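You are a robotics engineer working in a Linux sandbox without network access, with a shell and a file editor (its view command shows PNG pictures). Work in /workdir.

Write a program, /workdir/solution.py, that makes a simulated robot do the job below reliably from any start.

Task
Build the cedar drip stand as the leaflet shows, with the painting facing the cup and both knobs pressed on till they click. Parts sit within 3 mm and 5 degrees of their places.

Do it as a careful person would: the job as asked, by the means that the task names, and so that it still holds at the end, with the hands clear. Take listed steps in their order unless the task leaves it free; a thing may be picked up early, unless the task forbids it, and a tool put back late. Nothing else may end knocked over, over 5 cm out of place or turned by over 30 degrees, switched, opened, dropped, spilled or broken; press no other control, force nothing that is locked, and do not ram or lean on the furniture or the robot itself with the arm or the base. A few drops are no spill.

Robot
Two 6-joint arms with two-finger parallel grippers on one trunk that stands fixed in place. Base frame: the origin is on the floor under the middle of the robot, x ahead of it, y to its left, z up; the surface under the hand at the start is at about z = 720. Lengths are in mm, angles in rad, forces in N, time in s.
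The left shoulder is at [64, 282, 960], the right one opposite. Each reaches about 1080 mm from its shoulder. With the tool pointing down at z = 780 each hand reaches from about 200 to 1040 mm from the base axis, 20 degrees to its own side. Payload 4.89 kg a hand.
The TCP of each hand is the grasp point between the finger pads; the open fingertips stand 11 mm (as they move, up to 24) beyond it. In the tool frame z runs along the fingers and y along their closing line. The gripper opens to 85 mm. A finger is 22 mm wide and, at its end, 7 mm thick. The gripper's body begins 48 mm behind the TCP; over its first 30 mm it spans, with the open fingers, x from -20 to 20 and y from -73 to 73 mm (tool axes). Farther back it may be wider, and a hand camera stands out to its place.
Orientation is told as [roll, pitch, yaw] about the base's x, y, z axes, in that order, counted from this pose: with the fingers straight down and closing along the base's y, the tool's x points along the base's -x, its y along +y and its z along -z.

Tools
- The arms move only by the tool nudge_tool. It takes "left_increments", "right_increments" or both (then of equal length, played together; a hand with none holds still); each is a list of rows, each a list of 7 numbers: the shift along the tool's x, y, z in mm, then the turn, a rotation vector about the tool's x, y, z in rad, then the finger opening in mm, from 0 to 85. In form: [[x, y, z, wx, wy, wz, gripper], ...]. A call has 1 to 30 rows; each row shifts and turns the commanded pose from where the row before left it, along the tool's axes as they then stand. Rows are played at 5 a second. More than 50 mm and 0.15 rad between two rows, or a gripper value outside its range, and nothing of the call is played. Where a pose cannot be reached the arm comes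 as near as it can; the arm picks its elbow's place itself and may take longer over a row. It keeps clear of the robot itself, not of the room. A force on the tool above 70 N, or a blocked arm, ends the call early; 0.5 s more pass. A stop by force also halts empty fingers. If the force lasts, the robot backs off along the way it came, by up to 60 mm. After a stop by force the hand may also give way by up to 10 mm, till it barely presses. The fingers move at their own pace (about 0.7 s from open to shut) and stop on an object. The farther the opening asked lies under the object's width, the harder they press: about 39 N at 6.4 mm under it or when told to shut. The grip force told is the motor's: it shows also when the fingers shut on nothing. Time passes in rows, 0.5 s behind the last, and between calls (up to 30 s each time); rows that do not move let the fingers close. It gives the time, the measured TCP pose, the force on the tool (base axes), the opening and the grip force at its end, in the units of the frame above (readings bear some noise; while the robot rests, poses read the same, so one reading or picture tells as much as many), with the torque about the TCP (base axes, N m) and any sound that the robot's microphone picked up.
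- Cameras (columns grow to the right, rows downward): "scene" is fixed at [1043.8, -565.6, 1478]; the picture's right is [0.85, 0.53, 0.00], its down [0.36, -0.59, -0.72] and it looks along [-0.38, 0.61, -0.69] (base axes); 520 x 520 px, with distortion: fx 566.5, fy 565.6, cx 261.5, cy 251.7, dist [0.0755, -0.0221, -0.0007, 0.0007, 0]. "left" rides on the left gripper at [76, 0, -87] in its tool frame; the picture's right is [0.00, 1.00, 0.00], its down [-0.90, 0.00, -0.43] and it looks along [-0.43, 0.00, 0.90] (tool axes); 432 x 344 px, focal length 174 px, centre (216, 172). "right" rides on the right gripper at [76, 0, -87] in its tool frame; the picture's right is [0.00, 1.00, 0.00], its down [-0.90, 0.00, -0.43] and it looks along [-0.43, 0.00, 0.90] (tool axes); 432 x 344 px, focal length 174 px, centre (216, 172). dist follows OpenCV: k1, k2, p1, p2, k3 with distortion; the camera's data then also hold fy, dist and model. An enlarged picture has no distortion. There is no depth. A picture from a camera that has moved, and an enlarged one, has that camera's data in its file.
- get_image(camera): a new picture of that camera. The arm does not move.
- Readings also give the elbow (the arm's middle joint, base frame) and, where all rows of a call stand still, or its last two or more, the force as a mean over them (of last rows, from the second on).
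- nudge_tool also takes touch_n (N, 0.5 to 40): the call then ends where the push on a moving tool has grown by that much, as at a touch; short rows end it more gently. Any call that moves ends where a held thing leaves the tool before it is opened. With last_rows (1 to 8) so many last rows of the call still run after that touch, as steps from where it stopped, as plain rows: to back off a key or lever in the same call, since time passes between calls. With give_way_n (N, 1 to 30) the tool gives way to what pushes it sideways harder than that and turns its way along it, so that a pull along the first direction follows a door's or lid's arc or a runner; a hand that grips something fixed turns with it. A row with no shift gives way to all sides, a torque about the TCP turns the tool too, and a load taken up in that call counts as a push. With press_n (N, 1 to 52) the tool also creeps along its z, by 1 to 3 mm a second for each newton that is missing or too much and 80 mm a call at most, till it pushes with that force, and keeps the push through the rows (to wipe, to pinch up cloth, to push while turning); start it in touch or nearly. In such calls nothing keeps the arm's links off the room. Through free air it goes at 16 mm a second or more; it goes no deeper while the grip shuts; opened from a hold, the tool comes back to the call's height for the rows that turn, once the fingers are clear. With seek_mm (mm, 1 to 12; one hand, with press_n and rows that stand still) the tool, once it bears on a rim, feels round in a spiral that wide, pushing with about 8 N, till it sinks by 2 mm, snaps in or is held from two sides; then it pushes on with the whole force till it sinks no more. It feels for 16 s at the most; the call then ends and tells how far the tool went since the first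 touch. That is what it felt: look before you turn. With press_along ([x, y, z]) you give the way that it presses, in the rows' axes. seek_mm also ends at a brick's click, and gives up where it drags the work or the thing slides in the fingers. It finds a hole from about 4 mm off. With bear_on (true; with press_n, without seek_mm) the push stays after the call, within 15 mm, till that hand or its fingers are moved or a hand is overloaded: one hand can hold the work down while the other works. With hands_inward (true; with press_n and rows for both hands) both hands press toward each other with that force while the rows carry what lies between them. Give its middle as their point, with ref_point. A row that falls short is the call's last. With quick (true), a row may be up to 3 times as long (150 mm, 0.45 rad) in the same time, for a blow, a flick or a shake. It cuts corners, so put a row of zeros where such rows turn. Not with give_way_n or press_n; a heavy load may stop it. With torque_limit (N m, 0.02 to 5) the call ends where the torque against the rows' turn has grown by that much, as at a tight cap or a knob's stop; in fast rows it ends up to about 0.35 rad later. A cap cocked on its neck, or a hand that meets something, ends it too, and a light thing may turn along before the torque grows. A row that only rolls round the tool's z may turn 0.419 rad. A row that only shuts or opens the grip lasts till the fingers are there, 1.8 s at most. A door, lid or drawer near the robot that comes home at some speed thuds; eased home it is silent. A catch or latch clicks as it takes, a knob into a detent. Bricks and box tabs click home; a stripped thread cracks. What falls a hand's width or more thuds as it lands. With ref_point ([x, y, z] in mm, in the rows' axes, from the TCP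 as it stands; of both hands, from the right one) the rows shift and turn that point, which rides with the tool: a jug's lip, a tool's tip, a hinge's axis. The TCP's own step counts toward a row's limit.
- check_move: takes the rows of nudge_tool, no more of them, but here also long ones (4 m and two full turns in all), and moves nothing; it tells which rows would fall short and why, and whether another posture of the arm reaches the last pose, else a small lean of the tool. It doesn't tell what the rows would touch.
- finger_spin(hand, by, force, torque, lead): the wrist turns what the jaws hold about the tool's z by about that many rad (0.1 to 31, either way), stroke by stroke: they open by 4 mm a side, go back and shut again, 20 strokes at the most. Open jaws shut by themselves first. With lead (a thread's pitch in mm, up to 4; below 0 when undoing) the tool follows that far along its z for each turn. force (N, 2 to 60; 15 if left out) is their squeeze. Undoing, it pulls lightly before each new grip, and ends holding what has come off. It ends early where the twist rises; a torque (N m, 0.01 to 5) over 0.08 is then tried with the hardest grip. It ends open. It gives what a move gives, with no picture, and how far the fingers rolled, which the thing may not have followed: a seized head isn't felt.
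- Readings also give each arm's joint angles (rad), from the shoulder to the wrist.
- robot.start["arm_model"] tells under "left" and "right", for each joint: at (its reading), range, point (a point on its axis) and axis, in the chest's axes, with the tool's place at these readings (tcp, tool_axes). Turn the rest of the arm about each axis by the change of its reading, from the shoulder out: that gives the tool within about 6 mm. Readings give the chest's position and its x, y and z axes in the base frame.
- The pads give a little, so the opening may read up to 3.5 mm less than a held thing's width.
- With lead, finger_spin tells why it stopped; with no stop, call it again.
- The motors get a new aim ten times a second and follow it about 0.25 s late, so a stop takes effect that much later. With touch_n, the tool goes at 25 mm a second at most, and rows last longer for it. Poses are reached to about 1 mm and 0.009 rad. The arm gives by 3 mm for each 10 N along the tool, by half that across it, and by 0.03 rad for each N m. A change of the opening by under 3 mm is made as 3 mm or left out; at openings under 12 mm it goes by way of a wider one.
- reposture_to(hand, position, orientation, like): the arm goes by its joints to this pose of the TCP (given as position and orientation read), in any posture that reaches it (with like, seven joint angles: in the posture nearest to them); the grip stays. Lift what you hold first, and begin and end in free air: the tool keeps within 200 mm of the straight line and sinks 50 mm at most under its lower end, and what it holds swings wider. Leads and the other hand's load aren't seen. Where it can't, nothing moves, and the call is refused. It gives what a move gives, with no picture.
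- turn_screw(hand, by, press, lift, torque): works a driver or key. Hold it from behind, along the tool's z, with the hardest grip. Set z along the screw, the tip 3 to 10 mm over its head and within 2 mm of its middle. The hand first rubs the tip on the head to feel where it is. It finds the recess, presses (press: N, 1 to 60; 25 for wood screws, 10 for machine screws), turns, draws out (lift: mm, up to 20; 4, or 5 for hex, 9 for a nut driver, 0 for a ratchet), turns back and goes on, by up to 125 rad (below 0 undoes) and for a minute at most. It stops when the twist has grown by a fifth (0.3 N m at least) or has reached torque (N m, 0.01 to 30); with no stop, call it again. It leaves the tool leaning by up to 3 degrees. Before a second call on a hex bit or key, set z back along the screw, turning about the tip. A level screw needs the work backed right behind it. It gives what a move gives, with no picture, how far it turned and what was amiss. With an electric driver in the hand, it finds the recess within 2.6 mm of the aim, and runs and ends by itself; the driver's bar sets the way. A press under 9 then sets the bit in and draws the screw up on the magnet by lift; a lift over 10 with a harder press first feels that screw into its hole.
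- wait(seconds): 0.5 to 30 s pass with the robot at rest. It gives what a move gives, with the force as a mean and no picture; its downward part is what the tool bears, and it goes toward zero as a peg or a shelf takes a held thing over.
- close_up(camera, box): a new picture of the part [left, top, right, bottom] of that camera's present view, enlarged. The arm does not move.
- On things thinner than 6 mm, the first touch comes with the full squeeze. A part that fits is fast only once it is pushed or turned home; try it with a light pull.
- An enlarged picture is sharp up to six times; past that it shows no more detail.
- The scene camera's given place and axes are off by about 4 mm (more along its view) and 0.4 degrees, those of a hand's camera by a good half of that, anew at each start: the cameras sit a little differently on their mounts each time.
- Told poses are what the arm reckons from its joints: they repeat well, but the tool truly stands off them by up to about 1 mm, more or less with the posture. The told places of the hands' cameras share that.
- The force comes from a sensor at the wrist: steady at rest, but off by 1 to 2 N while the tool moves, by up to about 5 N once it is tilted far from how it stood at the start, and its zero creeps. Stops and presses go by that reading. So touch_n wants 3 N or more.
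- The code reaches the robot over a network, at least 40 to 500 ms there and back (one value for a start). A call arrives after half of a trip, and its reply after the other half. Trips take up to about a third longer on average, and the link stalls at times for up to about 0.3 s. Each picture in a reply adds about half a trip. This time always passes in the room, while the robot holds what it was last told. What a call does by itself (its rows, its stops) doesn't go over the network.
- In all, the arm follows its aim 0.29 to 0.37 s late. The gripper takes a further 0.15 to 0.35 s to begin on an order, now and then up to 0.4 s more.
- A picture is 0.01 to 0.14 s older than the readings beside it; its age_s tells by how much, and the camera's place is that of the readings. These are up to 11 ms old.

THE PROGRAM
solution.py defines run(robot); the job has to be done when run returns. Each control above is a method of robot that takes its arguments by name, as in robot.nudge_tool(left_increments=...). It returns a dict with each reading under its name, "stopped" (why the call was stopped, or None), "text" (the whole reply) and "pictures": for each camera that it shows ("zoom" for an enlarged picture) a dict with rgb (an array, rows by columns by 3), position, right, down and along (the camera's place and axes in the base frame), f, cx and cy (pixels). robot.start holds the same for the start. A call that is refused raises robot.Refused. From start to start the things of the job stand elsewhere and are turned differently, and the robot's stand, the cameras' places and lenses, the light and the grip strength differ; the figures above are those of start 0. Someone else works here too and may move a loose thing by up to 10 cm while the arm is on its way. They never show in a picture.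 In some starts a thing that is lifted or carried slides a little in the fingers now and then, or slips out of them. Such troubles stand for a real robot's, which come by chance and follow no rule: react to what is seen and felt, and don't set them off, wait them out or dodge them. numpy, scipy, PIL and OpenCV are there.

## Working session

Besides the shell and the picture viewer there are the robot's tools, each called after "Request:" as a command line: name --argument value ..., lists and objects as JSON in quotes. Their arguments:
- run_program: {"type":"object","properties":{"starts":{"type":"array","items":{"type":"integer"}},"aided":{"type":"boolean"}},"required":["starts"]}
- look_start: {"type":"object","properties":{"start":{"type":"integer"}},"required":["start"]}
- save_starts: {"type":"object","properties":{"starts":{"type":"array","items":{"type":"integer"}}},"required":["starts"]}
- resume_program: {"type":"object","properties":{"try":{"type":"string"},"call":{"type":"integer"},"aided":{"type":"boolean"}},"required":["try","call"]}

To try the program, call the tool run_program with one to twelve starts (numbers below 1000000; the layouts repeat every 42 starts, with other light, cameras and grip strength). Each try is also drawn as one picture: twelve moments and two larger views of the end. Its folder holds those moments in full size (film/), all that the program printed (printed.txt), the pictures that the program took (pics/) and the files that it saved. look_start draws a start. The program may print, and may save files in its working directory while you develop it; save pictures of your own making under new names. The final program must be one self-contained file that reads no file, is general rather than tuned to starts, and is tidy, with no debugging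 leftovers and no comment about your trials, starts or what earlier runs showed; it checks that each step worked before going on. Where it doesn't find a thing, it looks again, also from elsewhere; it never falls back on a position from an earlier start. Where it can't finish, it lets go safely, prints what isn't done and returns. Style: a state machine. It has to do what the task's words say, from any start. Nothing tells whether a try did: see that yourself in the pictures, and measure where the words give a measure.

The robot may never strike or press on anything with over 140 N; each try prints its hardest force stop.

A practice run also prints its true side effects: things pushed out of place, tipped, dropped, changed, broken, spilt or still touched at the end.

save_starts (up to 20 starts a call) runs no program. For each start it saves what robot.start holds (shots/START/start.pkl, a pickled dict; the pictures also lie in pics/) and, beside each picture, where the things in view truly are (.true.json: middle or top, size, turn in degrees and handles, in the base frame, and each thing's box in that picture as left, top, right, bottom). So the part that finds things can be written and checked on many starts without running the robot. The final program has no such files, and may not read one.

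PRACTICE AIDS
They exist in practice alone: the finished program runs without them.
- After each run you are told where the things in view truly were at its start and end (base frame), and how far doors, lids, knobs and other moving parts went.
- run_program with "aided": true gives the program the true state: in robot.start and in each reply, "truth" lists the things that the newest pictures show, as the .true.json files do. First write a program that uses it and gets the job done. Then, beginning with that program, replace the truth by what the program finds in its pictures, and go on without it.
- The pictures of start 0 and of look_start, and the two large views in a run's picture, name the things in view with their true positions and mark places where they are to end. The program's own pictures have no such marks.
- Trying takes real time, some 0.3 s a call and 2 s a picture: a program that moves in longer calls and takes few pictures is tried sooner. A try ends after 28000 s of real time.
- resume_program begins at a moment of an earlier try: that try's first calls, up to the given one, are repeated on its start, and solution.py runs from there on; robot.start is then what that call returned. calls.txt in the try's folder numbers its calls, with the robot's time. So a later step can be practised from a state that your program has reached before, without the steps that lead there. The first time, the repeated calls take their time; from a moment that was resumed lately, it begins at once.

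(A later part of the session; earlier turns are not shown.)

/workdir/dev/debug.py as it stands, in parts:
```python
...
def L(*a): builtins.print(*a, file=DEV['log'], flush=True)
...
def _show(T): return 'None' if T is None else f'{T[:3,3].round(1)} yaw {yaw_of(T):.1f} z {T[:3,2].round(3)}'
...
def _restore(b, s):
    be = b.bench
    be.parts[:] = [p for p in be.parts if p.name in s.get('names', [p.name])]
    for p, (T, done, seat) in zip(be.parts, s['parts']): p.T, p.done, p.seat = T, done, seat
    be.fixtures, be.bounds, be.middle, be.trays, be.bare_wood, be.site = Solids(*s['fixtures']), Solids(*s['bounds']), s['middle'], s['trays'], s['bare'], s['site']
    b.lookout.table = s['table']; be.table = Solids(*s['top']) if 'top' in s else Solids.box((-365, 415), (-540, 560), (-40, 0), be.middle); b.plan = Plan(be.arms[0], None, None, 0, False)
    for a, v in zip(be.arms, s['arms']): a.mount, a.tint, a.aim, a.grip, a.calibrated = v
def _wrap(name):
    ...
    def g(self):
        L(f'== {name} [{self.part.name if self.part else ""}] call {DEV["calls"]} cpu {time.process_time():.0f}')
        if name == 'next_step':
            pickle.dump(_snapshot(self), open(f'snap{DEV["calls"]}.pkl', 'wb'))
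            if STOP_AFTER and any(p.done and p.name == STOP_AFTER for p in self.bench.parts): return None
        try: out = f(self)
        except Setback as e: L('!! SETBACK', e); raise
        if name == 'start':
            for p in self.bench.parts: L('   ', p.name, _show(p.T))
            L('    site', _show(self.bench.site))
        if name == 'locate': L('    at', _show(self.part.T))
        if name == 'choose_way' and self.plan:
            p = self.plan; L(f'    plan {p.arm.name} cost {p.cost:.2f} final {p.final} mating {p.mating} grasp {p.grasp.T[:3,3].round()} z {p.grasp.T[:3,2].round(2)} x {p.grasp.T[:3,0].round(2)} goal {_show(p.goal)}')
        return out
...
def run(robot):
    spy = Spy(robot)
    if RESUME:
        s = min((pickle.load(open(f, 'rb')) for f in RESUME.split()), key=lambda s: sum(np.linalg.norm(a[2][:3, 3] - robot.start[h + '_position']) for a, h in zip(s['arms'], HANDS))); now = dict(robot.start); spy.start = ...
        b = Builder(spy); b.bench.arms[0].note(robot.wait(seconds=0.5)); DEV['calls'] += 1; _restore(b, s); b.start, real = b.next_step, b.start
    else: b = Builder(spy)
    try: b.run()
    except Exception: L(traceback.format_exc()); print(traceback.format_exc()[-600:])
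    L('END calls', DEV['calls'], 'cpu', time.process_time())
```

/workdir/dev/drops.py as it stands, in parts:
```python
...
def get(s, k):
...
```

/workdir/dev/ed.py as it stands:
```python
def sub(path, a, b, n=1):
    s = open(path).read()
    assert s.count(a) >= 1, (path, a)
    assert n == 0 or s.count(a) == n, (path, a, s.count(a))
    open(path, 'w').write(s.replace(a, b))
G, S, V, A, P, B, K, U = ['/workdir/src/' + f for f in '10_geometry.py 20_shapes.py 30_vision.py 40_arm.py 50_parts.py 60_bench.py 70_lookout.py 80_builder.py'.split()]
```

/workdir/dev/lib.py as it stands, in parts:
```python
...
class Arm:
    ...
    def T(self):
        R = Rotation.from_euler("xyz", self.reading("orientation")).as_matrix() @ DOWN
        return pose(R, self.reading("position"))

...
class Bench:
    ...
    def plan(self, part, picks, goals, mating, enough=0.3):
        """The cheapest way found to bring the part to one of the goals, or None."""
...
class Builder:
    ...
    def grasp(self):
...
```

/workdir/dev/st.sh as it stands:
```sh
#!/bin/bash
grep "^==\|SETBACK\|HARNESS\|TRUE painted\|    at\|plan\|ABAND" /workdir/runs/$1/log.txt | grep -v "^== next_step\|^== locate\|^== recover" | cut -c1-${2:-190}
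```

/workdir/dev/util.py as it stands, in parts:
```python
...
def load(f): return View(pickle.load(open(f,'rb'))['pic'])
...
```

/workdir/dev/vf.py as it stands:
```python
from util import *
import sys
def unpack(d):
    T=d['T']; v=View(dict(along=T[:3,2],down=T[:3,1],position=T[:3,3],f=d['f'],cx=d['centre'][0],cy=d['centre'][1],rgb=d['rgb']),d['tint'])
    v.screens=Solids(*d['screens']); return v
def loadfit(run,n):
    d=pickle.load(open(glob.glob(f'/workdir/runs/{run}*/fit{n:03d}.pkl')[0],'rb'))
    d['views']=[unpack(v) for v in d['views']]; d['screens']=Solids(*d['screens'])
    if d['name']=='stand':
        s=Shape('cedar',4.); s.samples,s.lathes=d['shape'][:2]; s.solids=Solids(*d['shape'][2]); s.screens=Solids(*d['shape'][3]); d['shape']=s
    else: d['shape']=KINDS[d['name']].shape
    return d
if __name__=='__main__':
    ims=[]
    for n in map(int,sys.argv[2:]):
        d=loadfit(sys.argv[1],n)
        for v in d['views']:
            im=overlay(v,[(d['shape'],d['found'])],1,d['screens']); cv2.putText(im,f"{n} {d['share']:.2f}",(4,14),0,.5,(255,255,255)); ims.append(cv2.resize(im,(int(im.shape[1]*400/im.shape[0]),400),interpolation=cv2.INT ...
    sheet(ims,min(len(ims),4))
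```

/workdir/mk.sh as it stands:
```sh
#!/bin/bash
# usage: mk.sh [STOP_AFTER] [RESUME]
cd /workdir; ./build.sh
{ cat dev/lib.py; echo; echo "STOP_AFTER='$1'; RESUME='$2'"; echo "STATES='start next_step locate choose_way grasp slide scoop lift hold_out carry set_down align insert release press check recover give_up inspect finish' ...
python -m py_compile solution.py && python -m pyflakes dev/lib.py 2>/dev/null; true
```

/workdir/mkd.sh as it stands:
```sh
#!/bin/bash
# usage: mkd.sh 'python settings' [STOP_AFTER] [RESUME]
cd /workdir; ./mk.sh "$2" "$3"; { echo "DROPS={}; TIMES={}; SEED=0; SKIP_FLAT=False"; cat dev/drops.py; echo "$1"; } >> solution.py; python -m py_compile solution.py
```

```bash
cd /workdir; ls runs/023_start2 runs/025_start1 | grep snap | tr '\n' ' '; ./mkd.sh "" panel /workdir/runs/022_start6/snap181.pkl
```

```text
snap114.pkl snap143.pkl snap174.pkl snap194.pkl snap146.pkl snap178.pkl snap201.pkl 
```

Request:
resume_program --try "022_start6" --call 181 --aided true

```text
start 6: the program ran to its end; ended at 562 s after 21 calls; force stops 0; side effects: none; picture: runs/027_start6/film.png
truly, at the start (base frame, mm): cedar stand base middle [856.0, 29.0, 732.0], turned 90.0 degrees; grooved post middle [794.0, -301.0, 756.0], turned 88.0 degrees; grooved post middle [796.0, -238.0, 756.0], turned 88.0 degrees; painted panel middle [728.0, -147.0, 788.0], turned 178.0 degrees; little blue cup middle [726.0, 504.0, 749.0], turned -127.0 degrees; cedar top board middle [870.0, 269.0, 747.0], turned 88.0 degrees; new coffee sock middle [709.0, 234.0, 786.0], turned 178.0 degrees; dark knob middle [845.0, -161.0, 740.0], turned 8.0 degrees; dark knob middle [680.0, -77.0, 732.0], turned 77.0 degrees; sock board middle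 [800.0, 271.0, 769.0], turned 88.0 degrees; drip stand leaflet middle [542.0, 33.0, 853.0], turned 88.0 degrees; post board middle [786.0, -219.0, 735.0], turned 88.0 degrees
truly, at the end (base frame, mm): cedar stand base middle [764.0, 26.0, 732.0], turned -141.0 degrees; grooved post middle [729.0, -30.0, 824.0], turned 39.0 degrees; grooved post middle [824.0, 50.0, 824.0], turned -141.0 degrees; painted panel middle [718.0, 82.0, 742.0], turned -175.0 degrees; little blue cup middle [726.0, 504.0, 749.0], turned -127.0 degrees; cedar top board middle [870.0, 269.0, 747.0], turned 88.0 degrees; new coffee sock middle [709.0, 234.0, 786.0], turned 178.0 degrees; dark knob middle [846.0, -165.0, 740.0], turned -64.0 degrees; dark knob middle [683.0, -472.0, 736.0], turned 180.0 degrees; sock board middle [800.0, 271.0, 769.0], turned 88.0 degrees; drip stand leaflet middle [542.0, 33.0, 853.0], turned 88.0 degrees; post board middle [786.0, -219.0, 735.0], turned 88.0 degrees
 2771, in choose_way
    try: out = _choose2(self); DEV['stuck'] = 0; return out
               ~~~~~~~~^^^^^^
  File "solution.py", line 2766, in choose_way
    return _choose(self)
  File "solution.py", line 2688, in g
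    p = self.plan; L(f'    plan {p.arm.name} cost {p.cost:.2f} final {p.final} mating {p.mating} grasp {p.grasp.T[:3,3].round()} z {p.grasp.T[:3,2].round(2)} x {p.grasp.T[:3,0].round(2)} goal {_show(p.goal)}')
                                                                                                        ^^^^^^^^^
AttributeError: 'NoneType' object has no attribute 'T'
```

```bash
cd /workdir; grep -v "TRUE [^p]" runs/027_start6/log.txt | cut -c1-190 | head -90
```

```text
== next_step [] call 182 cpu 1
== locate [panel] call 182 cpu 1
  183 t=508.5 nudge l n=1  p=[ 450.5  525.  1190. ] F=[ 0.6  0.1 -0.5] o=85.3  
  184 t=509.6 nudge r n=1  p=[ 449.5 -524.8 1189.5] F=[-0.8  0.5 -0.5] o=85.3  
  185 t=511.9 nudge l n=7  p=[ 570.7  419.9 1074.5] F=[ 1.  -0.1  0.5] o=85.3  
  187 t=516.4 nudge l n=16  p=[ 799.5  330.3 1074.7] F=[ 1.   0.5 -0.1] o=85.3  
  189 t=519.3 nudge l n=8  p=[ 740.7   60.3 1075.3] F=[ 0.7  0.  -0.2] o=85.3  
  191 t=524.6 nudge l n=20  p=[ 449.5  525.5 1189.3] F=[ 0.2  0.4 -0.2] o=85.3  
  192 t=526.9 nudge r n=7  p=[ 570.2 -420.  1074.7] F=[-0.7 -0.2  0.2] o=85.3  
  194 t=531.4 nudge r n=16  p=[ 800.4 -330.3 1075.5] F=[-0.9 -0.2  0.2] o=85.3  
  196 t=534.2 nudge r n=8  p=[ 740.7  -60.5 1075.4] F=[-0.7  0.  -0.2] o=85.3  
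  198 t=539.6 nudge r n=20  p=[ 449.4 -525.1 1189.5] F=[-1.2  0.5  0.4] o=85.3  
  199 t=556.4 nudge l n=18  p=[699.9  87.6 891.2] F=[-0.6  1.4  0.1] o=85.3  
  201 t=561.5 nudge l n=18  p=[800.  121.6 862.7] F=[ 2.8 -0.9  1. ] o=85.3  
   fit#1 panel views 2 share 0.79 n 454 moved [-0.28  0.93 -1.37] [-0.29 -0.08 -0.19] 0.2s
   fit#2 panel views 2 share 0.79 n 454 moved [-0.28  0.93 -1.37] [-0.29 -0.08 -0.19] 0.9s
    at [714.7 140.6 731. ] yaw 4.9 z [ 0.06 -0.98  0.2 ]
== choose_way [panel] call 202 cpu 15
Traceback (most recent call last):
  File "solution.py", line 2699, in run
    try: b.run()
         ~~~~~^^
  File "solution.py", line 2082, in run
    state = state()
  File "solution.py", line 2771, in choose_way
    try: out = _choose2(self); DEV['stuck'] = 0; return out
               ~~~~~~~~^^^^^^
  File "solution.py", line 2766, in choose_way
    return _choose(self)
  File "solution.py", line 2688, in g
    p = self.plan; L(f'    plan {p.arm.name} cost {p.cost:.2f} final {p.final} mating {p.mating} grasp {p.grasp.T[:3,3].round()} z {p.grasp.T[:3,2].round(2)} x {p.grasp.T[:3,0].round(2)} goa
                                                                                                        ^^^^^^^^^
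AttributeError: 'NoneType' object has no attribute 'T'

END calls 202 cpu 17.259834844
```

```bash
cd /workdir/dev; cat > /tmp/e1.py <<'E'
from ed import *
D='/workdir/dev/debug.py'
sub(D,"if name == 'choose_way' and self.plan:","if name == 'choose_way' and self.trick: L('    plan trick', self.trick[0].name, _show(self.trick[1].entry[1]) + f' opening {self.trick[1].opening:.1f} grasp {self.trick[1].grasp.T[:3,3].round()}' if len(self.trick) == 2 else _show(self.trick[2]))\n        elif name in ('choose_way', 'hold_out', 'lift') and self.plan and self.plan.grasp and (name != 'lift' or self.trick):")
s=open(D).read()
i=s.index("s = min((pickle"); j=s.index("; now = dict")
s=s[:i]+"t = next((t['centre'] for t in robot.get_image(camera='scene').get('truth') or [] if t['name'] == 'cedar stand base'), [0, 0]); s = min((pickle.load(open(f, 'rb')) for f in RESUME.split()), key=lambda s: np.linalg.norm(s['parts'][0][0][:2, 3] - t[:2]))"+s[j:]
s=s.replace("DEV['calls'] += 1; _restore(b, s); b.start","DEV['calls'] += 2; _restore(b, s); b.start")
open(D,'w').write(s)
E
PYTHONPATH=. python /tmp/e1.py; cd ..; ./mkd.sh "" panel "/workdir/runs/022_start6/snap181.pkl /workdir/runs/023_start2/snap174.pkl /workdir/runs/025_start1/snap178.pkl /workdir/runs/024_start4/snap202.pkl"
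```

```text
(no output)
```

Request:
resume_program --try "022_start6" --call 181 --aided true

```text
start 6: the program ran to its end; ended at 762 s after 88 calls; force stops 0; side effects: none; picture: runs/028_start6/film.png
truly, at the start (base frame, mm): cedar stand base middle [856.0, 29.0, 732.0], turned 90.0 degrees; grooved post middle [794.0, -301.0, 756.0], turned 88.0 degrees; grooved post middle [796.0, -238.0, 756.0], turned 88.0 degrees; painted panel middle [728.0, -147.0, 788.0], turned 178.0 degrees; little blue cup middle [726.0, 504.0, 749.0], turned -127.0 degrees; cedar top board middle [870.0, 269.0, 747.0], turned 88.0 degrees; new coffee sock middle [709.0, 234.0, 786.0], turned 178.0 degrees; dark knob middle [845.0, -161.0, 740.0], turned 8.0 degrees; dark knob middle [680.0, -77.0, 732.0], turned 77.0 degrees; sock board middle [800.0, 271.0, 769.0], turned 88.0 degrees; drip stand leaflet middle [542.0, 33.0, 853.0], turned 88.0 degrees; post board middle [786.0, -219.0, 735.0], turned 88.0 degrees
truly, at the end (base frame, mm): cedar stand base middle [764.0, 25.0, 732.0], turned -141.0 degrees; grooved post middle [729.0, -30.0, 824.0], turned 39.0 degrees; grooved post middle [825.0, 50.0, 824.0], turned -141.0 degrees; painted panel middle [777.0, 11.0, 800.0], turned -140.0 degrees; little blue cup middle [726.0, 504.0, 749.0], turned -127.0 degrees; cedar top board middle [870.0, 269.0, 747.0], turned 88.0 degrees; new coffee sock middle [709.0, 234.0, 786.0], turned 178.0 degrees; dark knob middle [846.0, -165.0, 740.0], turned -64.0 degrees; dark knob middle [683.0, -472.0, 736.0], turned 180.0 degrees; drip stand leaflet middle [542.0, 33.0, 853.0], turned 88.0 degrees; post board middle [786.0, -219.0, 735.0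], turned 88.0 degrees; sock board middle [800.0, 271.0, 769.0], turned 88.0 degrees
```

```bash
cd /workdir; grep -v "TRUE [^p]" runs/028_start6/log.txt | cut -c1-190 | sed -n '17,90p'
```

```text
    at [714.5 140.3 730.4] yaw 4.9 z [ 0.06 -0.98  0.2 ]
== choose_way [panel] call 203 cpu 16
    plan trick right [770.4  22.6 770.8] yaw -161.6 z [-0.27  0.8  -0.54] opening 15.7 grasp [ 51.  -0. 132.]
== scoop [panel] call 203 cpu 18
  204 t=573.4 nudge l n=28  p=[ 449.5  525.1 1189.9] F=[ 0.8 -0.3  0.1] o=85.3  
  205 t=575.3 nudge r n=1  p=[ 450.  -525.4 1189. ] F=[-1.   0.6  0.1] o=15.7  
  206 t=582.8 nudge r n=28  p=[772.2   1.3 828.7] F=[0.4 2.1 2.8] o=15.7  
  207 t=588.1 nudge r n=22 {'touch_n': 3.0} p=[771.7   1.1 774.1] F=[-0.3  2.3  2.6] o=15.7  
  208 t=591.4 nudge r n=12 {'touch_n': 8.0} p=[771.   20.8 769.9] F=[-0.1  1.1  4.8] o=15.7  
  209 t=592.9 nudge r n=1  p=[771.2  21.2 771.1] F=[-0.8  1.8  6.4] o=10.5  
      TRUE painted panel [718.0, 83.0, 746.0] -175.0 103
  210 t=596.6 nudge r n=14 {'touch_n': 15.0} p=[771.3  21.1 810.9] F=[-0.3  2.   1.6] o=5.9  
== lift [panel] call 210 cpu 19
  211 t=598.0 nudge r n=3  p=[771.3  21.1 845.1] F=[-0.3  1.7  2.1] o=5.9  
   fit#3 panel views 1 share 0.96 n 20 moved [-0.85 -0.03  0.45] [-0.01  0.45 -0.12] 0.0s
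   fit#4 panel views 1 share 0.97 n 20 moved [-0.   -0.12  0.7 ] [-0.07  1.15 -0.2 ] 0.1s
    plan right cost 0.00 final False mating False grasp [ 52.   0. 131.] z [-0.27 -0.   -0.96] x [-0.96 -0.    0.27] goal [976.   72.1 913.4] yaw 146.0 z [-0.23 -0.87  0.44]
== carry [panel] call 212 cpu 21
  213 t=608.3 nudge r n=28  p=[910.3 -18.3 999.1] F=[-1.1  3.2  1.8] o=5.9  
== hold_out [panel] call 213 cpu 23
   fit#5 panel views 1 share 0.98 n 61 moved [ 0.42 -0.32  0.28] [-0.03 -0.   -0.05] 0.0s
   fit#6 panel views 1 share 0.98 n 61 moved [ 0.72 -0.31  0.63] [-0.05  0.11 -0.06] 0.1s
  216 t=615.7 nudge l n=20  p=[ 872.7   30.9 1060.5] F=[-1.4  2.1  0.2] o=85.3  
  218 t=621.8 nudge l n=16  p=[ 932.   128.4 1038.9] F=[2.6 1.6 0.8] o=85.3  
   fit#7 panel views 2 share 0.77 n 879 moved [-0.32  0.5   0.98] [0.22 0.75 0.38] 0.4s
   fit#8 panel views 2 share 0.86 n 881 moved [-0.36  0.53  0.99] [   0.57 -179.25   -0.33] 0.9s
    plan left cost 3.00 final False mating False grasp [-55.   0.  65.] z [ 0.87 -0.   -0.5 ] x [0.5  0.   0.87] goal [983.9  34.2 885.9] yaw -74.6 z [-0.36 -0.23  0.9 ]
== grasp [panel] call 219 cpu 27
  220 t=626.8 nudge l n=1  p=[ 932.4  127.6 1038.7] F=[2.7 1.6 0. ] o=21.9  
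  221 t=631.5 nudge l n=19  p=[898.7  95.1 981.2] F=[0.2 1.8 0.7] o=21.9  
   fit#9 panel views 1 share 0.88 n 144 moved [-0.73 -0.32 -0.29] [0.23 0.01 0.2 ] 0.0s
  223 t=635.8 nudge l n=14 {'touch_n': 5.0} p=[925.5  48.9 968. ] F=[0.8 2.5 0.6] o=21.9  
  224 t=637.3 nudge l n=1  p=[925.4  48.9 967.8] F=[0.2 2.6 0.7] o=5.9  
== lift [panel] call 224 cpu 27
  225 t=639.0 nudge r n=1  p=[910.3 -18.2 998.9] F=[-1.5  2.8  2. ] o=21.9  
  226 t=640.9 nudge r n=5  p=[ 887.6  -57.2 1030.7] F=[-1.4  3.6  1.7] o=21.9  
  227 t=646.0 nudge r n=21  p=[ 450.7 -525.3 1191.8] F=[-1.   0.1 -0.7] o=21.9  
   fit#10 panel views 1 share 0.90 n 99 moved [-0.19 -0.06  0.71] [0.38 0.11 0.01] 0.0s
   fit#11 panel views 1 share 0.93 n 100 moved [-2.29 -0.13  2.62] [ 0.17  0.83 -0.01] 0.1s
== carry [panel] call 228 cpu 28
  229 t=652.9 nudge l n=26  p=[945.7  71.8 951.9] F=[1.3 1.7 1. ] o=5.9  
== hold_out [panel] call 229 cpu 28
   fit#12 panel views 1 share 0.98 n 99 moved [-0.67 -0.1   0.01] [-0.24 -0.22  0.05] 0.0s
   fit#13 panel views 1 share 0.97 n 99 moved [-2.08  0.05  1.22] [-0.19  0.27 -0.01] 0.1s
  232 t=659.5 nudge r n=21  p=[ 878.7  -17.7 1061.4] F=[-1.   2.3  1. ] o=21.9  
   fit#14 panel views 2 share 0.85 n 576 moved [ 0.57 -0.63 -3.33] [-0.27  0.1  -0.04] 0.3s
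   fit#15 panel views 2 share 0.86 n 576 moved [ 0.62 -0.65 -2.45] [-0.36  0.03 -0.07] 0.9s
    plan right cost 0.49 final True mating True grasp [  0.   0. 120.] z [-0.17  0.   -0.98] x [ 0.98  0.   -0.17] goal [776.4   9.2 740. ] yaw -140.6 z [0. 0. 1.]
== grasp [panel] call 233 cpu 30
  234 t=662.2 nudge r n=1  p=[ 878.7  -18.7 1061.4] F=[-0.9  1.9  1.3] o=21.9  
  235 t=664.8 nudge r n=8  p=[ 923.3  -14.2 1039.1] F=[-1.3  1.6  1.4] o=21.9  
   fit#16 panel views 1 share 0.95 n 158 moved [-0.63  0.16  0.19] [-0.04  0.    0.09] 0.0s
  237 t=669.0 nudge r n=14 {'touch_n': 5.0} p=[940.3   7.1 991.1] F=[-1.3  1.8  0.6] o=21.9  
  238 t=670.7 nudge r n=1  p=[940.8   6.9 991. ] F=[-0.2  1.4  1.2] o=5.9  
      TRUE painted panel [961.0, 20.0, 939.0] -75.0 25
== lift [panel] call 238 cpu 30
  239 t=672.2 nudge l n=1  p=[945.7  72.3 951.5] F=[0.6 2.  0.6] o=21.9  
  240 t=674.1 nudge l n=5  p=[923.5 111.4 983.3] F=[0.7 1.7 0.3] o=21.9  
  241 t=679.6 nudge l n=23  p=[ 448.7  524.2 1189.3] F=[1. 0. 0.] o=21.9  
   fit#17 panel views 1 share 0.94 n 112 moved [-0.91  0.07  0.22] [-0.07  0.57 -0.01] 0.0s
   fit#18 panel views 1 share 0.96 n 111 moved [-0.95  0.06  0.58] [-0.05  1.04 -0.01] 0.2s
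== carry [panel] call 242 cpu 31
  243 t=684.3 nudge r n=15  p=[ 775.6    8.2 1054.6] F=[-1.7 -0.1 -0.2] o=5.9  
== align [panel] call 243 cpu 31
  245 t=689.4 nudge l n=13  p=[ 679.7  118.7 1118. ] F=[-0.3  1.6  0.9] o=21.9  
   fit#19 stand views 1 share 0.72 n 611 moved [-0.51 -0.18 -0.1 ] [ 0.01  0.1  -0.13] 0.1s
   fit#20 stand views 1 share 0.61 n 832 moved [ 0.47 -0.78 -0.29] [-0.1   0.11  0.54] 0.1s
   fit#21 post views 2 share 0.67 n 470 moved [ 0.33 -0.11 -0.01] [ 0.08 -0.08 -0.05] 0.1s
   fit#22 post views 2 share 0.61 n 749 moved [ 0.05 -0.12 -0.5 ] [-0.03  0.05 -0.36] 0.1s
   fit#23 panel views 2 share 0.80 n 505 moved [ 0.52 -0.08  2.57] [-0.03 -0.44 -0.41] 0.1s
   fit#24 panel views 2 share 0.80 n 505 moved [ 0.52 -0.1   2.6 ] [-0.03 -0.45 -0.4 ] 0.3s
   fit#25 panel views 2 share 0.71 n 500 moved [ 1.04 -0.21  2.66] [  0.49 179.59  -0.05] 0.2s
  247 t=691.8 nudge r n=1  p=[ 776.1    8.8 1051.9] F=[-1.1  1.1 -0.2] o=5.9  
  248 t=694.1 nudge r n=7 {'touch_n': 5.0} p=[ 776.6    9.1 1024.9] F=[-1.3  1.  -0.2] o=5.9  
```

Request:
resume_program --try "023_start2" --call 174 --aided true

```text
start 2: the program ran to its end; ended at 1144 s after 189 calls; force stops 0; side effects: none; picture: runs/029_start2/film.png
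truly, at the start (base frame, mm): cedar stand base middle [842.0, -116.0, 732.0], turned 161.0 degrees; grooved post middle [787.0, -445.0, 756.0], turned 89.0 degrees; grooved post middle [788.0, -382.0, 756.0], turned 89.0 degrees; painted panel middle [718.0, -292.0, 788.0], turned 179.0 degrees; little blue cup middle [707.0, 300.0, 749.0], turned 175.0 degrees; cedar top board middle [852.0, 127.0, 747.0], turned 89.0 degrees; new coffee sock middle [692.0, 89.0, 786.0], turned 179.0 degrees; dark knob middle [833.0, -293.0, 744.0], turned 89.0 degrees; dark knob middle [1008.0, -265.0, 732.0], turned 37.0 degrees; drip stand leaflet middle [529.0, -115.0, 853.0], turned 89.0 degrees; sock board middle [783.0, 127.0, 769.0], turned 89.0 degrees; post board middle [778.0, -363.0, 735.0], turned 89.0 degrees; white collecting cup middle [485.0, -595.0, 745.0], turned 90.0 degrees
truly, at the end (base frame, mm): cedar stand base middle [750.0, -117.0, 732.0], turned -141.0 degrees; grooved post middle [811.0, -93.0, 824.0], turned -141.0 degrees; grooved post middle [715.0, -171.0, 824.0], turned 39.0 degrees; painted panel middle [763.0, -131.0, 800.0], turned -141.0 degrees; little blue cup middle [707.0, 300.0, 749.0], turned 175.0 degrees; cedar top board middle [852.0, 127.0, 747.0], turned 89.0 degrees; new coffee sock middle [692.0, 89.0, 786.0], turned 179.0 degrees; dark knob middle [833.0, -293.0, 744.0], turned 89.0 degrees; dark knob middle [1008.0, -265.0, 732.0], turned 37.0 degrees; drip stand leaflet middle [529.0, -115.0, 853.0], turned 89.0 degrees; post board middle [778.0, -363.0, 735.0], turned 89.0 degrees; sock board middle [783.0, 127.0, 769.0], turned 89.0 degrees
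truly, parts that move: corn mill crank turns from 0 (shut) to 360 (open) degrees: -0 at the start, -0 to -0 on the way, -0 at the end
setback with the panel: the other hand cannot take it over
setback with the panel: the other hand cannot take it over
setback with the panel: the other hand cannot take it over
setback with the panel: the other hand cannot take it over
setback with the panel: the other hand cannot take it over
setback with the panel: the other hand cannot take it over
```

Request:
resume_program --try "025_start1" --call 178 --aided true

```text
start 1: the program ran to its end; ended at 847 s after 131 calls; force stops 0; side effects: none; picture: runs/030_start1/film.png
truly, at the start (base frame, mm): cedar stand base middle [719.0, 74.0, 732.0], turned 105.0 degrees; grooved post middle [714.0, -245.0, 756.0], turned 91.0 degrees; grooved post middle [713.0, -182.0, 756.0], turned 91.0 degrees; painted panel middle [641.0, -94.0, 788.0], turned -179.0 degrees; little blue cup middle [580.0, 465.0, 753.0], turned -83.0 degrees; cedar top board middle [765.0, 327.0, 747.0], turned 91.0 degrees; new coffee sock middle [605.0, 286.0, 786.0], turned -179.0 degrees; dark knob middle [738.0, -107.0, 740.0], turned -163.0 degrees; dark knob middle [852.0, 52.0, 732.0], turned -17.0 degrees; sock board middle [695.0, 326.0, 769.0], turned 91.0 degrees; post board middle [702.0, -164.0, 735.0], turned 91.0 degrees; drip stand leaflet middle [447.0, 78.0, 853.0], turned 91.0 degrees
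truly, at the end (base frame, mm): cedar stand base middle [669.0, 81.0, 732.0], turned -134.0 degrees; grooved post middle [640.0, 22.0, 824.0], turned 46.0 degrees; grooved post middle [726.0, 112.0, 824.0], turned -135.0 degrees; painted panel middle [683.0, 67.0, 800.0], turned -134.0 degrees; little blue cup middle [580.0, 465.0, 753.0], turned -83.0 degrees; cedar top board middle [765.0, 327.0, 747.0], turned 91.0 degrees; new coffee sock middle [605.0, 286.0, 786.0], turned -179.0 degrees; dark knob middle [739.0, -112.0, 740.0], turned -90.0 degrees; dark knob middle [852.0, 52.0, 732.0], turned -17.0 degrees; sock board middle [695.0, 326.0, 769.0], turned 91.0 degrees; drip stand leaflet middle [426.0, 85.0, 853.0], turned 86.0 degrees; post board middle [702.0, -164.0, 735.0], turned 91.0 degrees
truly, parts that move: corn mill crank turns from 0 (shut) to 360 (open) degrees: -0 at the start, -0 to -0 on the way, -0 at the end
setback with the panel: the fingertip does not get under it
```

Request:
resume_program --try "024_start4" --call 202 --aided true

```text
start 4: the program ran to its end; ended at 793 s after 97 calls; force stops 0; side effects: none; picture: runs/031_start4/film.png
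truly, at the start (base frame, mm): cedar stand base middle [752.0, -72.0, 732.0], turned 101.0 degrees; grooved post middle [764.0, -397.0, 756.0], turned 91.0 degrees; grooved post middle [763.0, -334.0, 756.0], turned 91.0 degrees; painted panel middle [690.0, -247.0, 788.0], turned -179.0 degrees; little blue cup middle [582.0, 391.0, 749.0], turned -146.0 degrees; cedar top board middle [810.0, 176.0, 747.0], turned 91.0 degrees; new coffee sock middle [651.0, 133.0, 786.0], turned -179.0 degrees; dark knob middle [805.0, -244.0, 744.0], turned 91.0 degrees; dark knob middle [927.0, -14.0, 732.0], turned -92.0 degrees; post board middle [752.0, -316.0, 735.0], turned 91.0 degrees; sock board middle [740.0, 174.0, 769.0], turned 91.0 degrees; drip stand leaflet middle [495.0, -77.0, 853.0], turned 91.0 degrees; white collecting cup middle [435.0, -545.0, 745.0], turned 90.0 degrees
truly, at the end (base frame, mm): cedar stand base middle [716.0, -70.0, 732.0], turned -137.0 degrees; grooved post middle [775.0, -43.0, 824.0], turned -137.0 degrees; grooved post middle [685.0, -128.0, 824.0], turned 43.0 degrees; painted panel middle [729.0, -85.0, 800.0], turned -137.0 degrees; little blue cup middle [582.0, 391.0, 749.0], turned -146.0 degrees; cedar top board middle [810.0, 176.0, 747.0], turned 91.0 degrees; new coffee sock middle [651.0, 133.0, 786.0], turned -179.0 degrees; dark knob middle [805.0, -244.0, 744.0], turned 91.0 degrees; dark knob middle [927.0, -14.0, 732.0], turned -92.0 degrees; drip stand leaflet middle [495.0, -77.0, 853.0], turned 91.0 degrees; post board middle [752.0, -316.0, 735.0], turned 91.0 degrees; sock board middle [740.0, 174.0, 769.0], turned 91.0 degrees
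truly, parts that move: corn mill crank turns from 0 (shut) to 360 (open) degrees: -0 at the start, -0 to -0 on the way, -0 at the end
```

```bash
cd /workdir; grep "TRUE painted" runs/028_start6/log.txt | tail -1; for r in 029_start2 030_start1 031_start4; do echo $r; dev/st.sh $r 150 | grep -v "^== \(carry\|grasp\|choose\)"; done
```

```text
      TRUE painted panel [961.0, 20.0, 939.0] -75.0 25
029_start2
    at [ 952.7 -107.5  722.7] yaw -90.8 z [-0.98  0.01  0.21]
    plan trick right [ 861.4 -155.9  752.5] yaw -27.6 z [ 0.43  0.71 -0.55] opening 25.2 grasp [59.  0. 95.]
== scoop [panel] call 196 cpu 17
      TRUE painted panel [894.0, -106.0, 736.0] -91.0 78
      TRUE painted panel [895.0, -103.0, 739.0] -90.0 84
== lift [panel] call 203 cpu 17
    plan right cost 0.00 final False mating False grasp [ 53.  -0. 102.] z [-0.81 -0.   -0.59] x [ 0.59 -0.   -0.81] goal [ 992.1 -128.2  899.9] yaw -
== hold_out [panel] call 206 cpu 21
!! SETBACK the other hand cannot take it over
== hold_out [panel] call 223 cpu 54
!! SETBACK the other hand cannot take it over
== hold_out [panel] call 239 cpu 87
!! SETBACK the other hand cannot take it over
== hold_out [panel] call 254 cpu 130
!! SETBACK the other hand cannot take it over
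== hold_out [panel] call 269 cpu 153
!! SETBACK the other hand cannot take it over
== hold_out [panel] call 284 cpu 180
!! SETBACK the other hand cannot take it over
== hold_out [panel] call 301 cpu 227
    plan left cost 3.38 final False mating False grasp [33. -0.  4.] z [-0.87  0.    0.5 ] x [-0.5  -0.   -0.87] goal [945.5 -63.8 920.3] yaw 148.5 z 
== lift [panel] call 314 cpu 232
== hold_out [panel] call 319 cpu 233
    plan right cost 0.53 final True mating True grasp [  0.   0. 120.] z [-0.17  0.   -0.98] x [ 0.98  0.   -0.17] goal [ 763.2 -133.7  740. ] yaw -14
      TRUE painted panel [949.0, -124.0, 939.0] 151.0 73
== lift [panel] call 331 cpu 236
== align [panel] call 337 cpu 237
== insert [panel] call 346 cpu 242
== release [panel] call 355 cpu 242
== check [panel] call 357 cpu 242
030_start1
    at [526.   69.5 748.2] yaw 13.7 z [ 0.23 -0.97 -0.1 ]
    plan trick left [562.5  74.  762.2] yaw 174.1 z [-0.48 -0.58 -0.66] opening 26.7 grasp [ 35.   0. -16.]
== scoop [panel] call 202 cpu 21
      TRUE painted panel [558.0, 8.0, 777.0] 23.0 91
!! SETBACK the fingertip does not get under it
      TRUE painted panel [553.0, 7.0, 766.0] 20.0 106
    at [563.1 -50.6 749. ] yaw -160.5 z [-0.17  0.94  0.28]
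    plan trick right [566.5  61.1 777.3] yaw 19.5 z [-0.14 -0.72 -0.68] opening 25.2 grasp [-22.  -0. 122.]
== scoop [panel] call 228 cpu 29
      TRUE painted panel [555.0, 4.0, 765.0] 19.0 106
      TRUE painted panel [558.0, 0.0, 766.0] 18.0 107
== lift [panel] call 237 cpu 29
    plan right cost 0.00 final False mating False grasp [-18.   0. 124.] z [-0.02  0.   -1.  ] x [-1.   -0.    0.02] goal [891.4 126.9 905.8] yaw 151.
== hold_out [panel] call 241 cpu 33
    plan left cost 3.42 final False mating False grasp [-33.  -0.   4.] z [0.87 0.   0.5 ] x [-0.5   0.    0.87] goal [865.3 140.2 920.3] yaw -31.5 z 
== lift [panel] call 250 cpu 37
== hold_out [panel] call 256 cpu 38
    plan right cost 0.00 final True mating True grasp [  0.   0. 120.] z [ 0.  0. -1.] x [-1.  0.  0.] goal [683.6  67.  740. ] yaw -134.2 z [0. 0. 1.
== lift [panel] call 269 cpu 41
== align [panel] call 274 cpu 42
== insert [panel] call 287 cpu 48
== release [panel] call 302 cpu 48
== check [panel] call 304 cpu 48
031_start4
    at [ 689.5 -174.2  742.9] yaw -171.9 z [ 0.14 -0.99  0.  ]
    plan trick right [ 729.1 -296.   755.1] yaw -171.9 z [-0.12  0.84 -0.53] opening 17.0 grasp [-22.   0. 135.]
== scoop [panel] call 224 cpu 19
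      TRUE painted panel [698.0, -232.0, 743.0] -171.0 90
      TRUE painted panel [697.0, -230.0, 745.0] -171.0 89
== lift [panel] call 230 cpu 19
    plan right cost 0.00 final False mating False grasp [-28.  -1. 140.] z [ 0.19  0.   -0.98] x [0.98 0.01 0.19] goal [929.2 -17.9 906.2] yaw -21.3 z
== hold_out [panel] call 234 cpu 21
    plan left cost 3.65 final False mating False grasp [-55.   0.  65.] z [ 0.87 -0.   -0.5 ] x [0.5  0.   0.87] goal [936.7 -51.3 885.9] yaw -74.6 z 
      TRUE painted panel [921.0, -76.0, 944.0] -30.0 54
      TRUE painted panel [921.0, -77.0, 944.0] -30.0 54
== lift [panel] call 246 cpu 26
== hold_out [panel] call 252 cpu 27
    plan right cost 0.00 final True mating True grasp [  0.   0. 120.] z [ 0.  0. -1.] x [ 1. -0.  0.] goal [728.9 -84.7 740. ] yaw -136.8 z [0. 0. 1.
      TRUE painted panel [915.0, -65.0, 939.0] -74.0 26
      TRUE painted panel [916.0, -66.0, 939.0] -74.0 26
== lift [panel] call 261 cpu 29
== align [panel] call 266 cpu 30
== insert [panel] call 278 cpu 35
== release [panel] call 292 cpu 35
== check [panel] call 294 cpu 35
```

```bash
cd /workdir; grep -v "TRUE [^pd]" runs/030_start1/log.txt | cut -c1-200 | sed -n '12,34p'; echo; grep -v "TRUE [^p]" runs/029_start2/log.txt | cut -c1-200 | awk '/^== lift/{f=1} f' | head -44
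```

```text
  194 t=502.9 nudge r n=8  p=[ 739.6  -59.9 1075.8] F=[0.4 0.3 0.1] o=85.2  
  196 t=508.0 nudge r n=20  p=[ 450.8 -525.3 1190.5] F=[ 0.2 -0.4 -1.2] o=85.2  
  197 t=527.4 nudge l n=30  p=[571.6 -54.7 952.3] F=[ 0.4  0.1 -1.8] o=85.2  
  198 t=528.9 nudge l n=4  p=[593.3 -67.5 850.5] F=[ 0.3 -0.4 -1.9] o=85.2  
  200 t=536.2 nudge l n=30  p=[521.5  68.2 974.9] F=[ 0.1  1.1 -0.2] o=85.2  
  201 t=538.5 nudge l n=8  p=[544.9  70.8 866.3] F=[-0.3  0.7  0.3] o=85.2  
   fit#1 panel views 2 share 0.56 n 302 moved [1.45 4.43 6.57] [-0.83  2.46  1.1 ] 0.2s
   fit#2 panel views 2 share 0.58 n 348 moved [0.61 8.86 6.53] [   4.39 -178.04    4.72] 0.8s
    at [526.   69.5 748.2] yaw 13.7 z [ 0.23 -0.97 -0.1 ]
== choose_way [panel] call 202 cpu 16
    plan trick left [562.5  74.  762.2] yaw 174.1 z [-0.48 -0.58 -0.66] opening 26.7 grasp [ 35.   0. -16.]
== scoop [panel] call 202 cpu 21
  203 t=546.6 nudge l n=1  p=[544.9  70.9 866.2] F=[0.  0.7 0.2] o=26.4  
  204 t=551.6 nudge l n=21  p=[558.8  87.1 818.2] F=[-0.5  0.6 -0.6] o=26.4  
  205 t=556.0 nudge l n=22 {'touch_n': 3.0} p=[559.3  86.7 777.9] F=[ 0.   0.9 -0.1] o=26.4 stopped in row 19 (left hand): the force on the tool changed by as much as was asked; the commanded pose now
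      TRUE painted panel [558.0, 8.0, 777.0] 23.0 91
!! SETBACK the fingertip does not get under it
== recover [panel] call 205 cpu 21
  206 t=558.0 nudge l n=6  p=[559.5  86.7 817.9] F=[ 0.   0.9 -1.2] o=26.4  
      TRUE painted panel [553.0, 7.0, 766.0] 20.0 106
  207 t=563.2 nudge l n=22  p=[ 449.2  525.5 1189.1] F=[-0.5  0.3 -0.7] o=26.4  
  208 t=565.1 nudge l n=1  p=[ 449.3  525.4 1189.2] F=[-0.5  0.  -0.6] o=85.2  
  209 t=566.1 nudge r n=1  p=[ 450.6 -525.3 1190.5] F=[-0.1 -0.3  0. ] o=85.2  

== lift [panel] call 203 cpu 17
  204 t=542.6 nudge r n=3  p=[ 861.9 -157.4  845.6] F=[-3.   2.3  0.2] o=6.0  
   fit#3 panel views 1 share 0.96 n 52 moved [ 0.05  0.26 -0.  ] [ 0.11 -0.02 -0.01] 0.0s
   fit#4 panel views 1 share 0.98 n 61 moved [ 4.99  0.28 -7.93] [0.09 4.35 0.  ] 0.1s
    plan right cost 0.00 final False mating False grasp [ 53.  -0. 102.] z [-0.81 -0.   -0.59] x [ 0.59 -0.   -0.81] goal [ 992.1 -128.2  899.9] yaw -88.3 z [-0.73  0.13  0.67]
== carry [panel] call 205 cpu 21
  206 t=548.0 nudge r n=5  p=[ 919.3 -167.4  978.6] F=[-3.4  2.2 -0.3] o=6.0  
== hold_out [panel] call 206 cpu 21
   fit#5 panel views 1 share 0.77 n 60 moved [ 0.33 -0.2   0.06] [ 0.19 -0.11  0.  ] 0.0s
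   fit#6 panel views 1 share 0.89 n 60 moved [ 2.35 -0.25  3.22] [ 0.17 -1.19  0.07] 0.1s
  209 t=555.3 nudge l n=23  p=[ 868.9  -93.2 1063. ] F=[0.3 1.4 0.6] o=85.2  
  211 t=562.6 nudge l n=30  p=[ 909.6  -26.  1010. ] F=[0.1 0.9 1. ] o=85.2  
  212 t=566.5 nudge l n=11  p=[ 915.9   -0.3 1018.1] F=[-0.2  0.8  1.5] o=85.2  
   fit#7 panel views 2 share 0.75 n 369 moved [-1.86 -3.46 -3.48] [ 2.51 -7.89 -0.07] 0.2s
   fit#8 panel views 2 share 0.75 n 369 moved [-1.85 -3.46 -3.48] [  0.09 172.06   3.77] 0.7s
!! SETBACK the other hand cannot take it over
== recover [panel] call 213 cpu 38
  214 t=589.3 nudge l n=28  p=[ 449.9  525.4 1190. ] F=[-0.4 -0.2  0.6] o=85.2  
  215 t=590.2 nudge l n=1  p=[ 449.9  525.3 1189.9] F=[ 0.4 -0.2  1. ] o=85.2  
  216 t=592.8 nudge l n=9  p=[ 576.2  376.8 1074.1] F=[-0.2 -0.1  0.2] o=85.2  
  218 t=597.1 nudge l n=17  p=[ 807.1  286.6 1074.4] F=[-0.3 -0.7  0.6] o=85.2  
  220 t=599.6 nudge l n=8  p=[ 747.3   16.7 1074.5] F=[-0.1  0.1  0.7] o=85.2  
  222 t=605.2 nudge l n=23  p=[ 450.5  525.4 1190.3] F=[ 0.3 -0.2  0.5] o=85.2  
   fit#9 base views 3 share 0.68 n 919 moved [ 0.94 -0.8   0.05] [ 0.12 -0.04 -0.07] 0.1s
   fit#10 post views 3 share 0.56 n 639 moved [ 1.24 -1.24  0.59] [ 0.21 -0.11 -0.01] 0.1s
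   fit#11 post views 3 share 0.61 n 756 moved [-0.39  0.93  1.35] [-0.38  0.23 -0.  ] 0.1s
== carry [panel] call 222 cpu 54
  223 t=621.8 nudge r n=1  p=[ 920.1 -165.9  983.1] F=[-3.6  2.   0.3] o=6.0  
== hold_out [panel] call 223 cpu 54
   fit#12 panel views 1 share 0.45 n 63 moved [-0.3   1.93  0.44] [-0.15  0.2  -0.07] 0.0s
   fit#13 panel views 1 share 0.41 n 60 moved [-0.16  1.57  0.33] [ 0.04  7.26 -0.4 ] 0.1s
  226 t=628.1 nudge l n=23  p=[ 861.1  -90.7 1055.1] F=[0.8 1.5 0.2] o=85.2  
  228 t=634.0 nudge l n=24  p=[ 900.1  -15.3 1032.4] F=[0.  0.6 0.4] o=85.2  
   fit#14 panel views 2 share 0.92 n 569 moved [-1.59  3.8   0.49] [-3.12 -0.37  0.08] 0.3s
   fit#15 panel views 2 share 0.92 n 569 moved [-1.59  3.8   0.49] [-3.12 -0.37  0.08] 1.1s
!! SETBACK the other hand cannot take it over
== recover [panel] call 229 cpu 71
  230 t=656.1 nudge l n=27  p=[ 449.6  524.8 1189. ] F=[ 0.1 -0.1  0.5] o=85.2  
  231 t=657.0 nudge l n=1  p=[ 449.9  524.8 1189. ] F=[0.1 0.3 0.7] o=85.2  
  232 t=659.4 nudge l n=8  p=[ 579.2  410.2 1074. ] F=[-0.3  0.   1.1] o=85.2  
  234 t=663.5 nudge l n=16  p=[ 809.   320.  1074.8] F=[-0.4  0.1  0.7] o=85.2  
  236 t=666.0 nudge l n=8  p=[ 748.    50.7 1075.3] F=[-0.6 -0.1  0.6] o=85.2  
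  238 t=671.1 nudge l n=21  p=[ 450.8  525.5 1189.1] F=[ 0.1 -0.1  0.5] o=85.2  
   fit#16 base views 3 share 0.66 n 926 moved [ 1.82 -0.58 -0.13] [ 0.12 -0.04 -0.11] 0.1s
```

```bash
cd /workdir/dev; python vf.py 030_start1 2; cp ../pics/m.png ../pics/m1.png; python vf.py 029_start2 8 15; cat ../src/30_vision.py | sed -n '95,236p'
```

```text
    def __init__(self, shape, T, view, reach, pivot, screens):
        samples = shape.outline(apply(inv(T), view.eye))
        points = apply(T, samples[:, 0])
        keep = view.shows(points) & ~screens.hide(view.eye, points, -0.8)
        self.samples, points = samples[keep], points[keep]
        self.count = len(points)
        if self.count < 4:
            self.count = 0
            return
        tangents, inwards = (self.samples[:, k] @ T[:3, :3].T for k in (1, 3))
        pixels, depth = view.project(points)
        along = unit(view.project(points + 0.1 * tangents)[0] - pixels)
        across = along[:, ::-1] * vec(1, -1)
        into = view.project(points + 0.1 * inwards)[0] - pixels
        across *= np.where((across * into).sum(1) < 0, -1, 1)[:, None]
        self.pixels, self.across, self.scale = pixels, across, view.f / depth
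        pull = np.column_stack([across, -((pixels + 0.5 - view.centre) * across).sum(1) / view.f])
        pull = pull @ inv(view.T)[:3, :3] @ T[:3, :3] * self.scale[:, None]
        self.slopes = np.hstack([pull, np.cross(self.samples[:, 0] - pivot, pull)])
        self.half = int(np.clip(reach * np.median(self.scale), 3, 60)) + 4
        steps = np.arange(-self.half, self.half + 1.0)
        grid = pixels[:, None] + across[:, None] * steps[:, None]
        layers = np.dstack([view.light, view.redness, view.warmth, view.material(shape.material)])
        trace = sum(sample(layers, grid + k * along[:, None]) for k in (-1.5, 0, 1.5)) / 3
        change = np.gradient(trace[..., :3], axis=1)
        change[..., 0] /= ndimage.uniform_filter1d(trace[..., 0], 9, axis=1) + 15
        self.strength = np.sqrt(change ** 2 @ EDGE_WEIGHTS)
        inside = np.maximum(np.roll(trace[..., 3], -2, 1), np.roll(trace[..., 3], -3, 1))
        peak = (self.strength >= np.roll(self.strength, 1, 1)) & (self.strength > np.roll(self.strength, -1, 1))
        peak[:, :2] = peak[:, -3:] = False
        self.peaks = peak * ramp(self.strength - 1.2 * sample(view.grain, grid), 0.003, 0.025) * (0.15 + 0.85 * inside)
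        self.peaks *= 0.7 + 0.3 * ramp(self.strength, 0.03, 0.12)
        before, after = np.roll(self.strength, 1, 1), np.roll(self.strength, -1, 1)
        bend = np.minimum(before + after - 2 * self.strength, -1e-6)
        self.places = steps + np.clip(0.5 * (before - after) / bend, -0.5, 0.5)

    def support(self, moves, width):
        """For each small move of the shape, how much edge lies under its samples."""
        steps = np.arange(-self.half, self.half + 1.0)
        field = np.zeros_like(self.peaks)
        spread = max(width * np.median(self.scale), 0.8)
        for k in range(-int(2 * spread), int(2 * spread) + 1):
            near = abs(steps - k) <= self.half
            field = np.maximum(field, np.roll(self.peaks, k, 1) * near * np.exp(-0.5 * (k / spread) ** 2))
        index = np.clip(np.rint(moves @ self.slopes.T).astype(int) + self.half, 0, 2 * self.half)
        return field[np.arange(self.count), index].sum(1)

    def match(self, move, width):
        """For each sample the offset of its likeliest edge, in pixels, and a weight."""
        spread = np.maximum(width * self.scale, 0.9)[:, None]
        miss = (self.places - (self.slopes @ move)[:, None]) / spread
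        weights = self.peaks / (1 + miss ** 2) ** 2
        best = np.arange(self.count), weights.argmax(1)
        return self.places[best], weights[best]


class Fit:
    """A fitted pose, with the share and the number of edge samples that agree."""

    def __init__(self, T, share=0.0, count=0, least=1.0):
        self.T, self.share, self.count = T, share, count
        self.good = share >= least and count >= 20

    def worth(self):
        """Agreeing samples less those that disagree, to choose between fits."""
        return self.count * (self.share - 0.38)

    def unless(self, other):
        """This fit, unless the other one is clearly better."""
        return other if other.worth() > self.worth() + 0.04 * self.count else self


def nudged(T, move, pivot):
    R = turn(move[3:])
    return T @ pose(R, move[:3] + pivot - R @ pivot)


def fit(shape, T, views, shift, angle, screens=Solids(), pivot=None, tries=1200):
    """Fit the shape's pose to the views, starting from T.

    `shift` (mm) and `angle` (degrees) tell how far off T may be along and about the
    shape's own axes; a 3x3 `shift` or `angle` gives other axes as its columns.
    """
    centres = shape.solids.poses[:, :3, 3]
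    pivot = centres[0] if pivot is None else np.asarray(pivot, float)
    basis = np.zeros((6, 6))
    for k, spread in ((0, shift), (3, rad(angle))):
        basis[k:k + 3, k:k + 3] = spread if np.ndim(spread) == 2 else np.eye(3) * spread
    extent = np.linalg.norm(shape.samples[:, 0] - pivot, axis=1).max()
    reach = 1.3 * np.hypot(np.linalg.norm(basis[:3], axis=0).max(),
                           extent * np.linalg.norm(basis[3:], axis=0).max())
    state, result = np.zeros(6), Fit(T)
    for stage, width in enumerate((max(reach / 6, 0.5), max(reach / 14, 0.35), 0.3, 0.2)):
        now = nudged(T, basis @ state, pivot)
        traces = [Traces(shape, now, v, max(reach / 3 ** stage, 1.5), pivot, screens) for v in views]
        traces = [t for t in traces if t.count]
        if not traces:
            return Fit(T)
        step = np.zeros(6)
        if stage < 2 and tries:
            for scatter in (0.55 / 3 ** stage, 0.2 / 3 ** stage):
                steps = step + RANDOM.normal(size=(tries, 6)) * scatter * RANDOM.uniform(0.2, 1.2, (tries, 1))
                steps[0] = step
                score = sum(t.support(steps @ basis.T, width) for t in traces)
                step = steps[np.argmax(score * (1 - 0.02 * ((state + steps) ** 2).sum(1)))]
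        for _ in range(8):
            A, b = np.eye(6) * 4.0, -4.0 * state
            for t in traces:
                offsets, weights = t.match(basis @ step, width)
                J = t.slopes @ basis
                weights = weights / (1.0 + (0.5 * t.scale) ** 2)
                A, b = A + J.T @ (J * weights[:, None]), b + J.T @ (weights * offsets)
            step = np.linalg.solve(A, b)
        state = state + step
        agreement = np.concatenate([t.match(basis @ step, 0.6)[1] for t in traces])
        share = np.minimum(agreement / 0.5, 1).mean()
        result = Fit(nudged(T, basis @ state, pivot), share, len(agreement), shape.least)
    return result


class Subject:
    """A shape in the pose where it is thought to be, with all else that may hide it."""

    def __init__(self, shape, T, screens):
        self.shape, self.T, self.screens = shape, T, screens

    def visible(self, eye, centre, radius):
        """The points of its edges, around the centre, that show from the eye."""
        points = apply(self.T, self.shape.outline(apply(inv(self.T), eye))[:, 0])
        points = points[np.linalg.norm(points - centre, axis=1) < radius]
        return points[~self.screens.hide(eye, points, -0.8)]

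    def fit(self, views, shift, angle, pivot, starts=None):
        """The fit, from one or several starting poses, that explains the most of what is seen."""
        fits = [fit(self.shape, T, views, shift, angle, self.screens, pivot, 800) for T in starts or [self.T]]
        fits = sorted(fits, key=lambda f: -f.worth())[:5]
        if starts:
            fits = [fit(self.shape, f.T, views, np.multiply(shift, 0.3), np.multiply(angle, 0.3), self.screens, pivot, 400)
                    for f in fits]
        return max(fits, key=Fit.worth)
```

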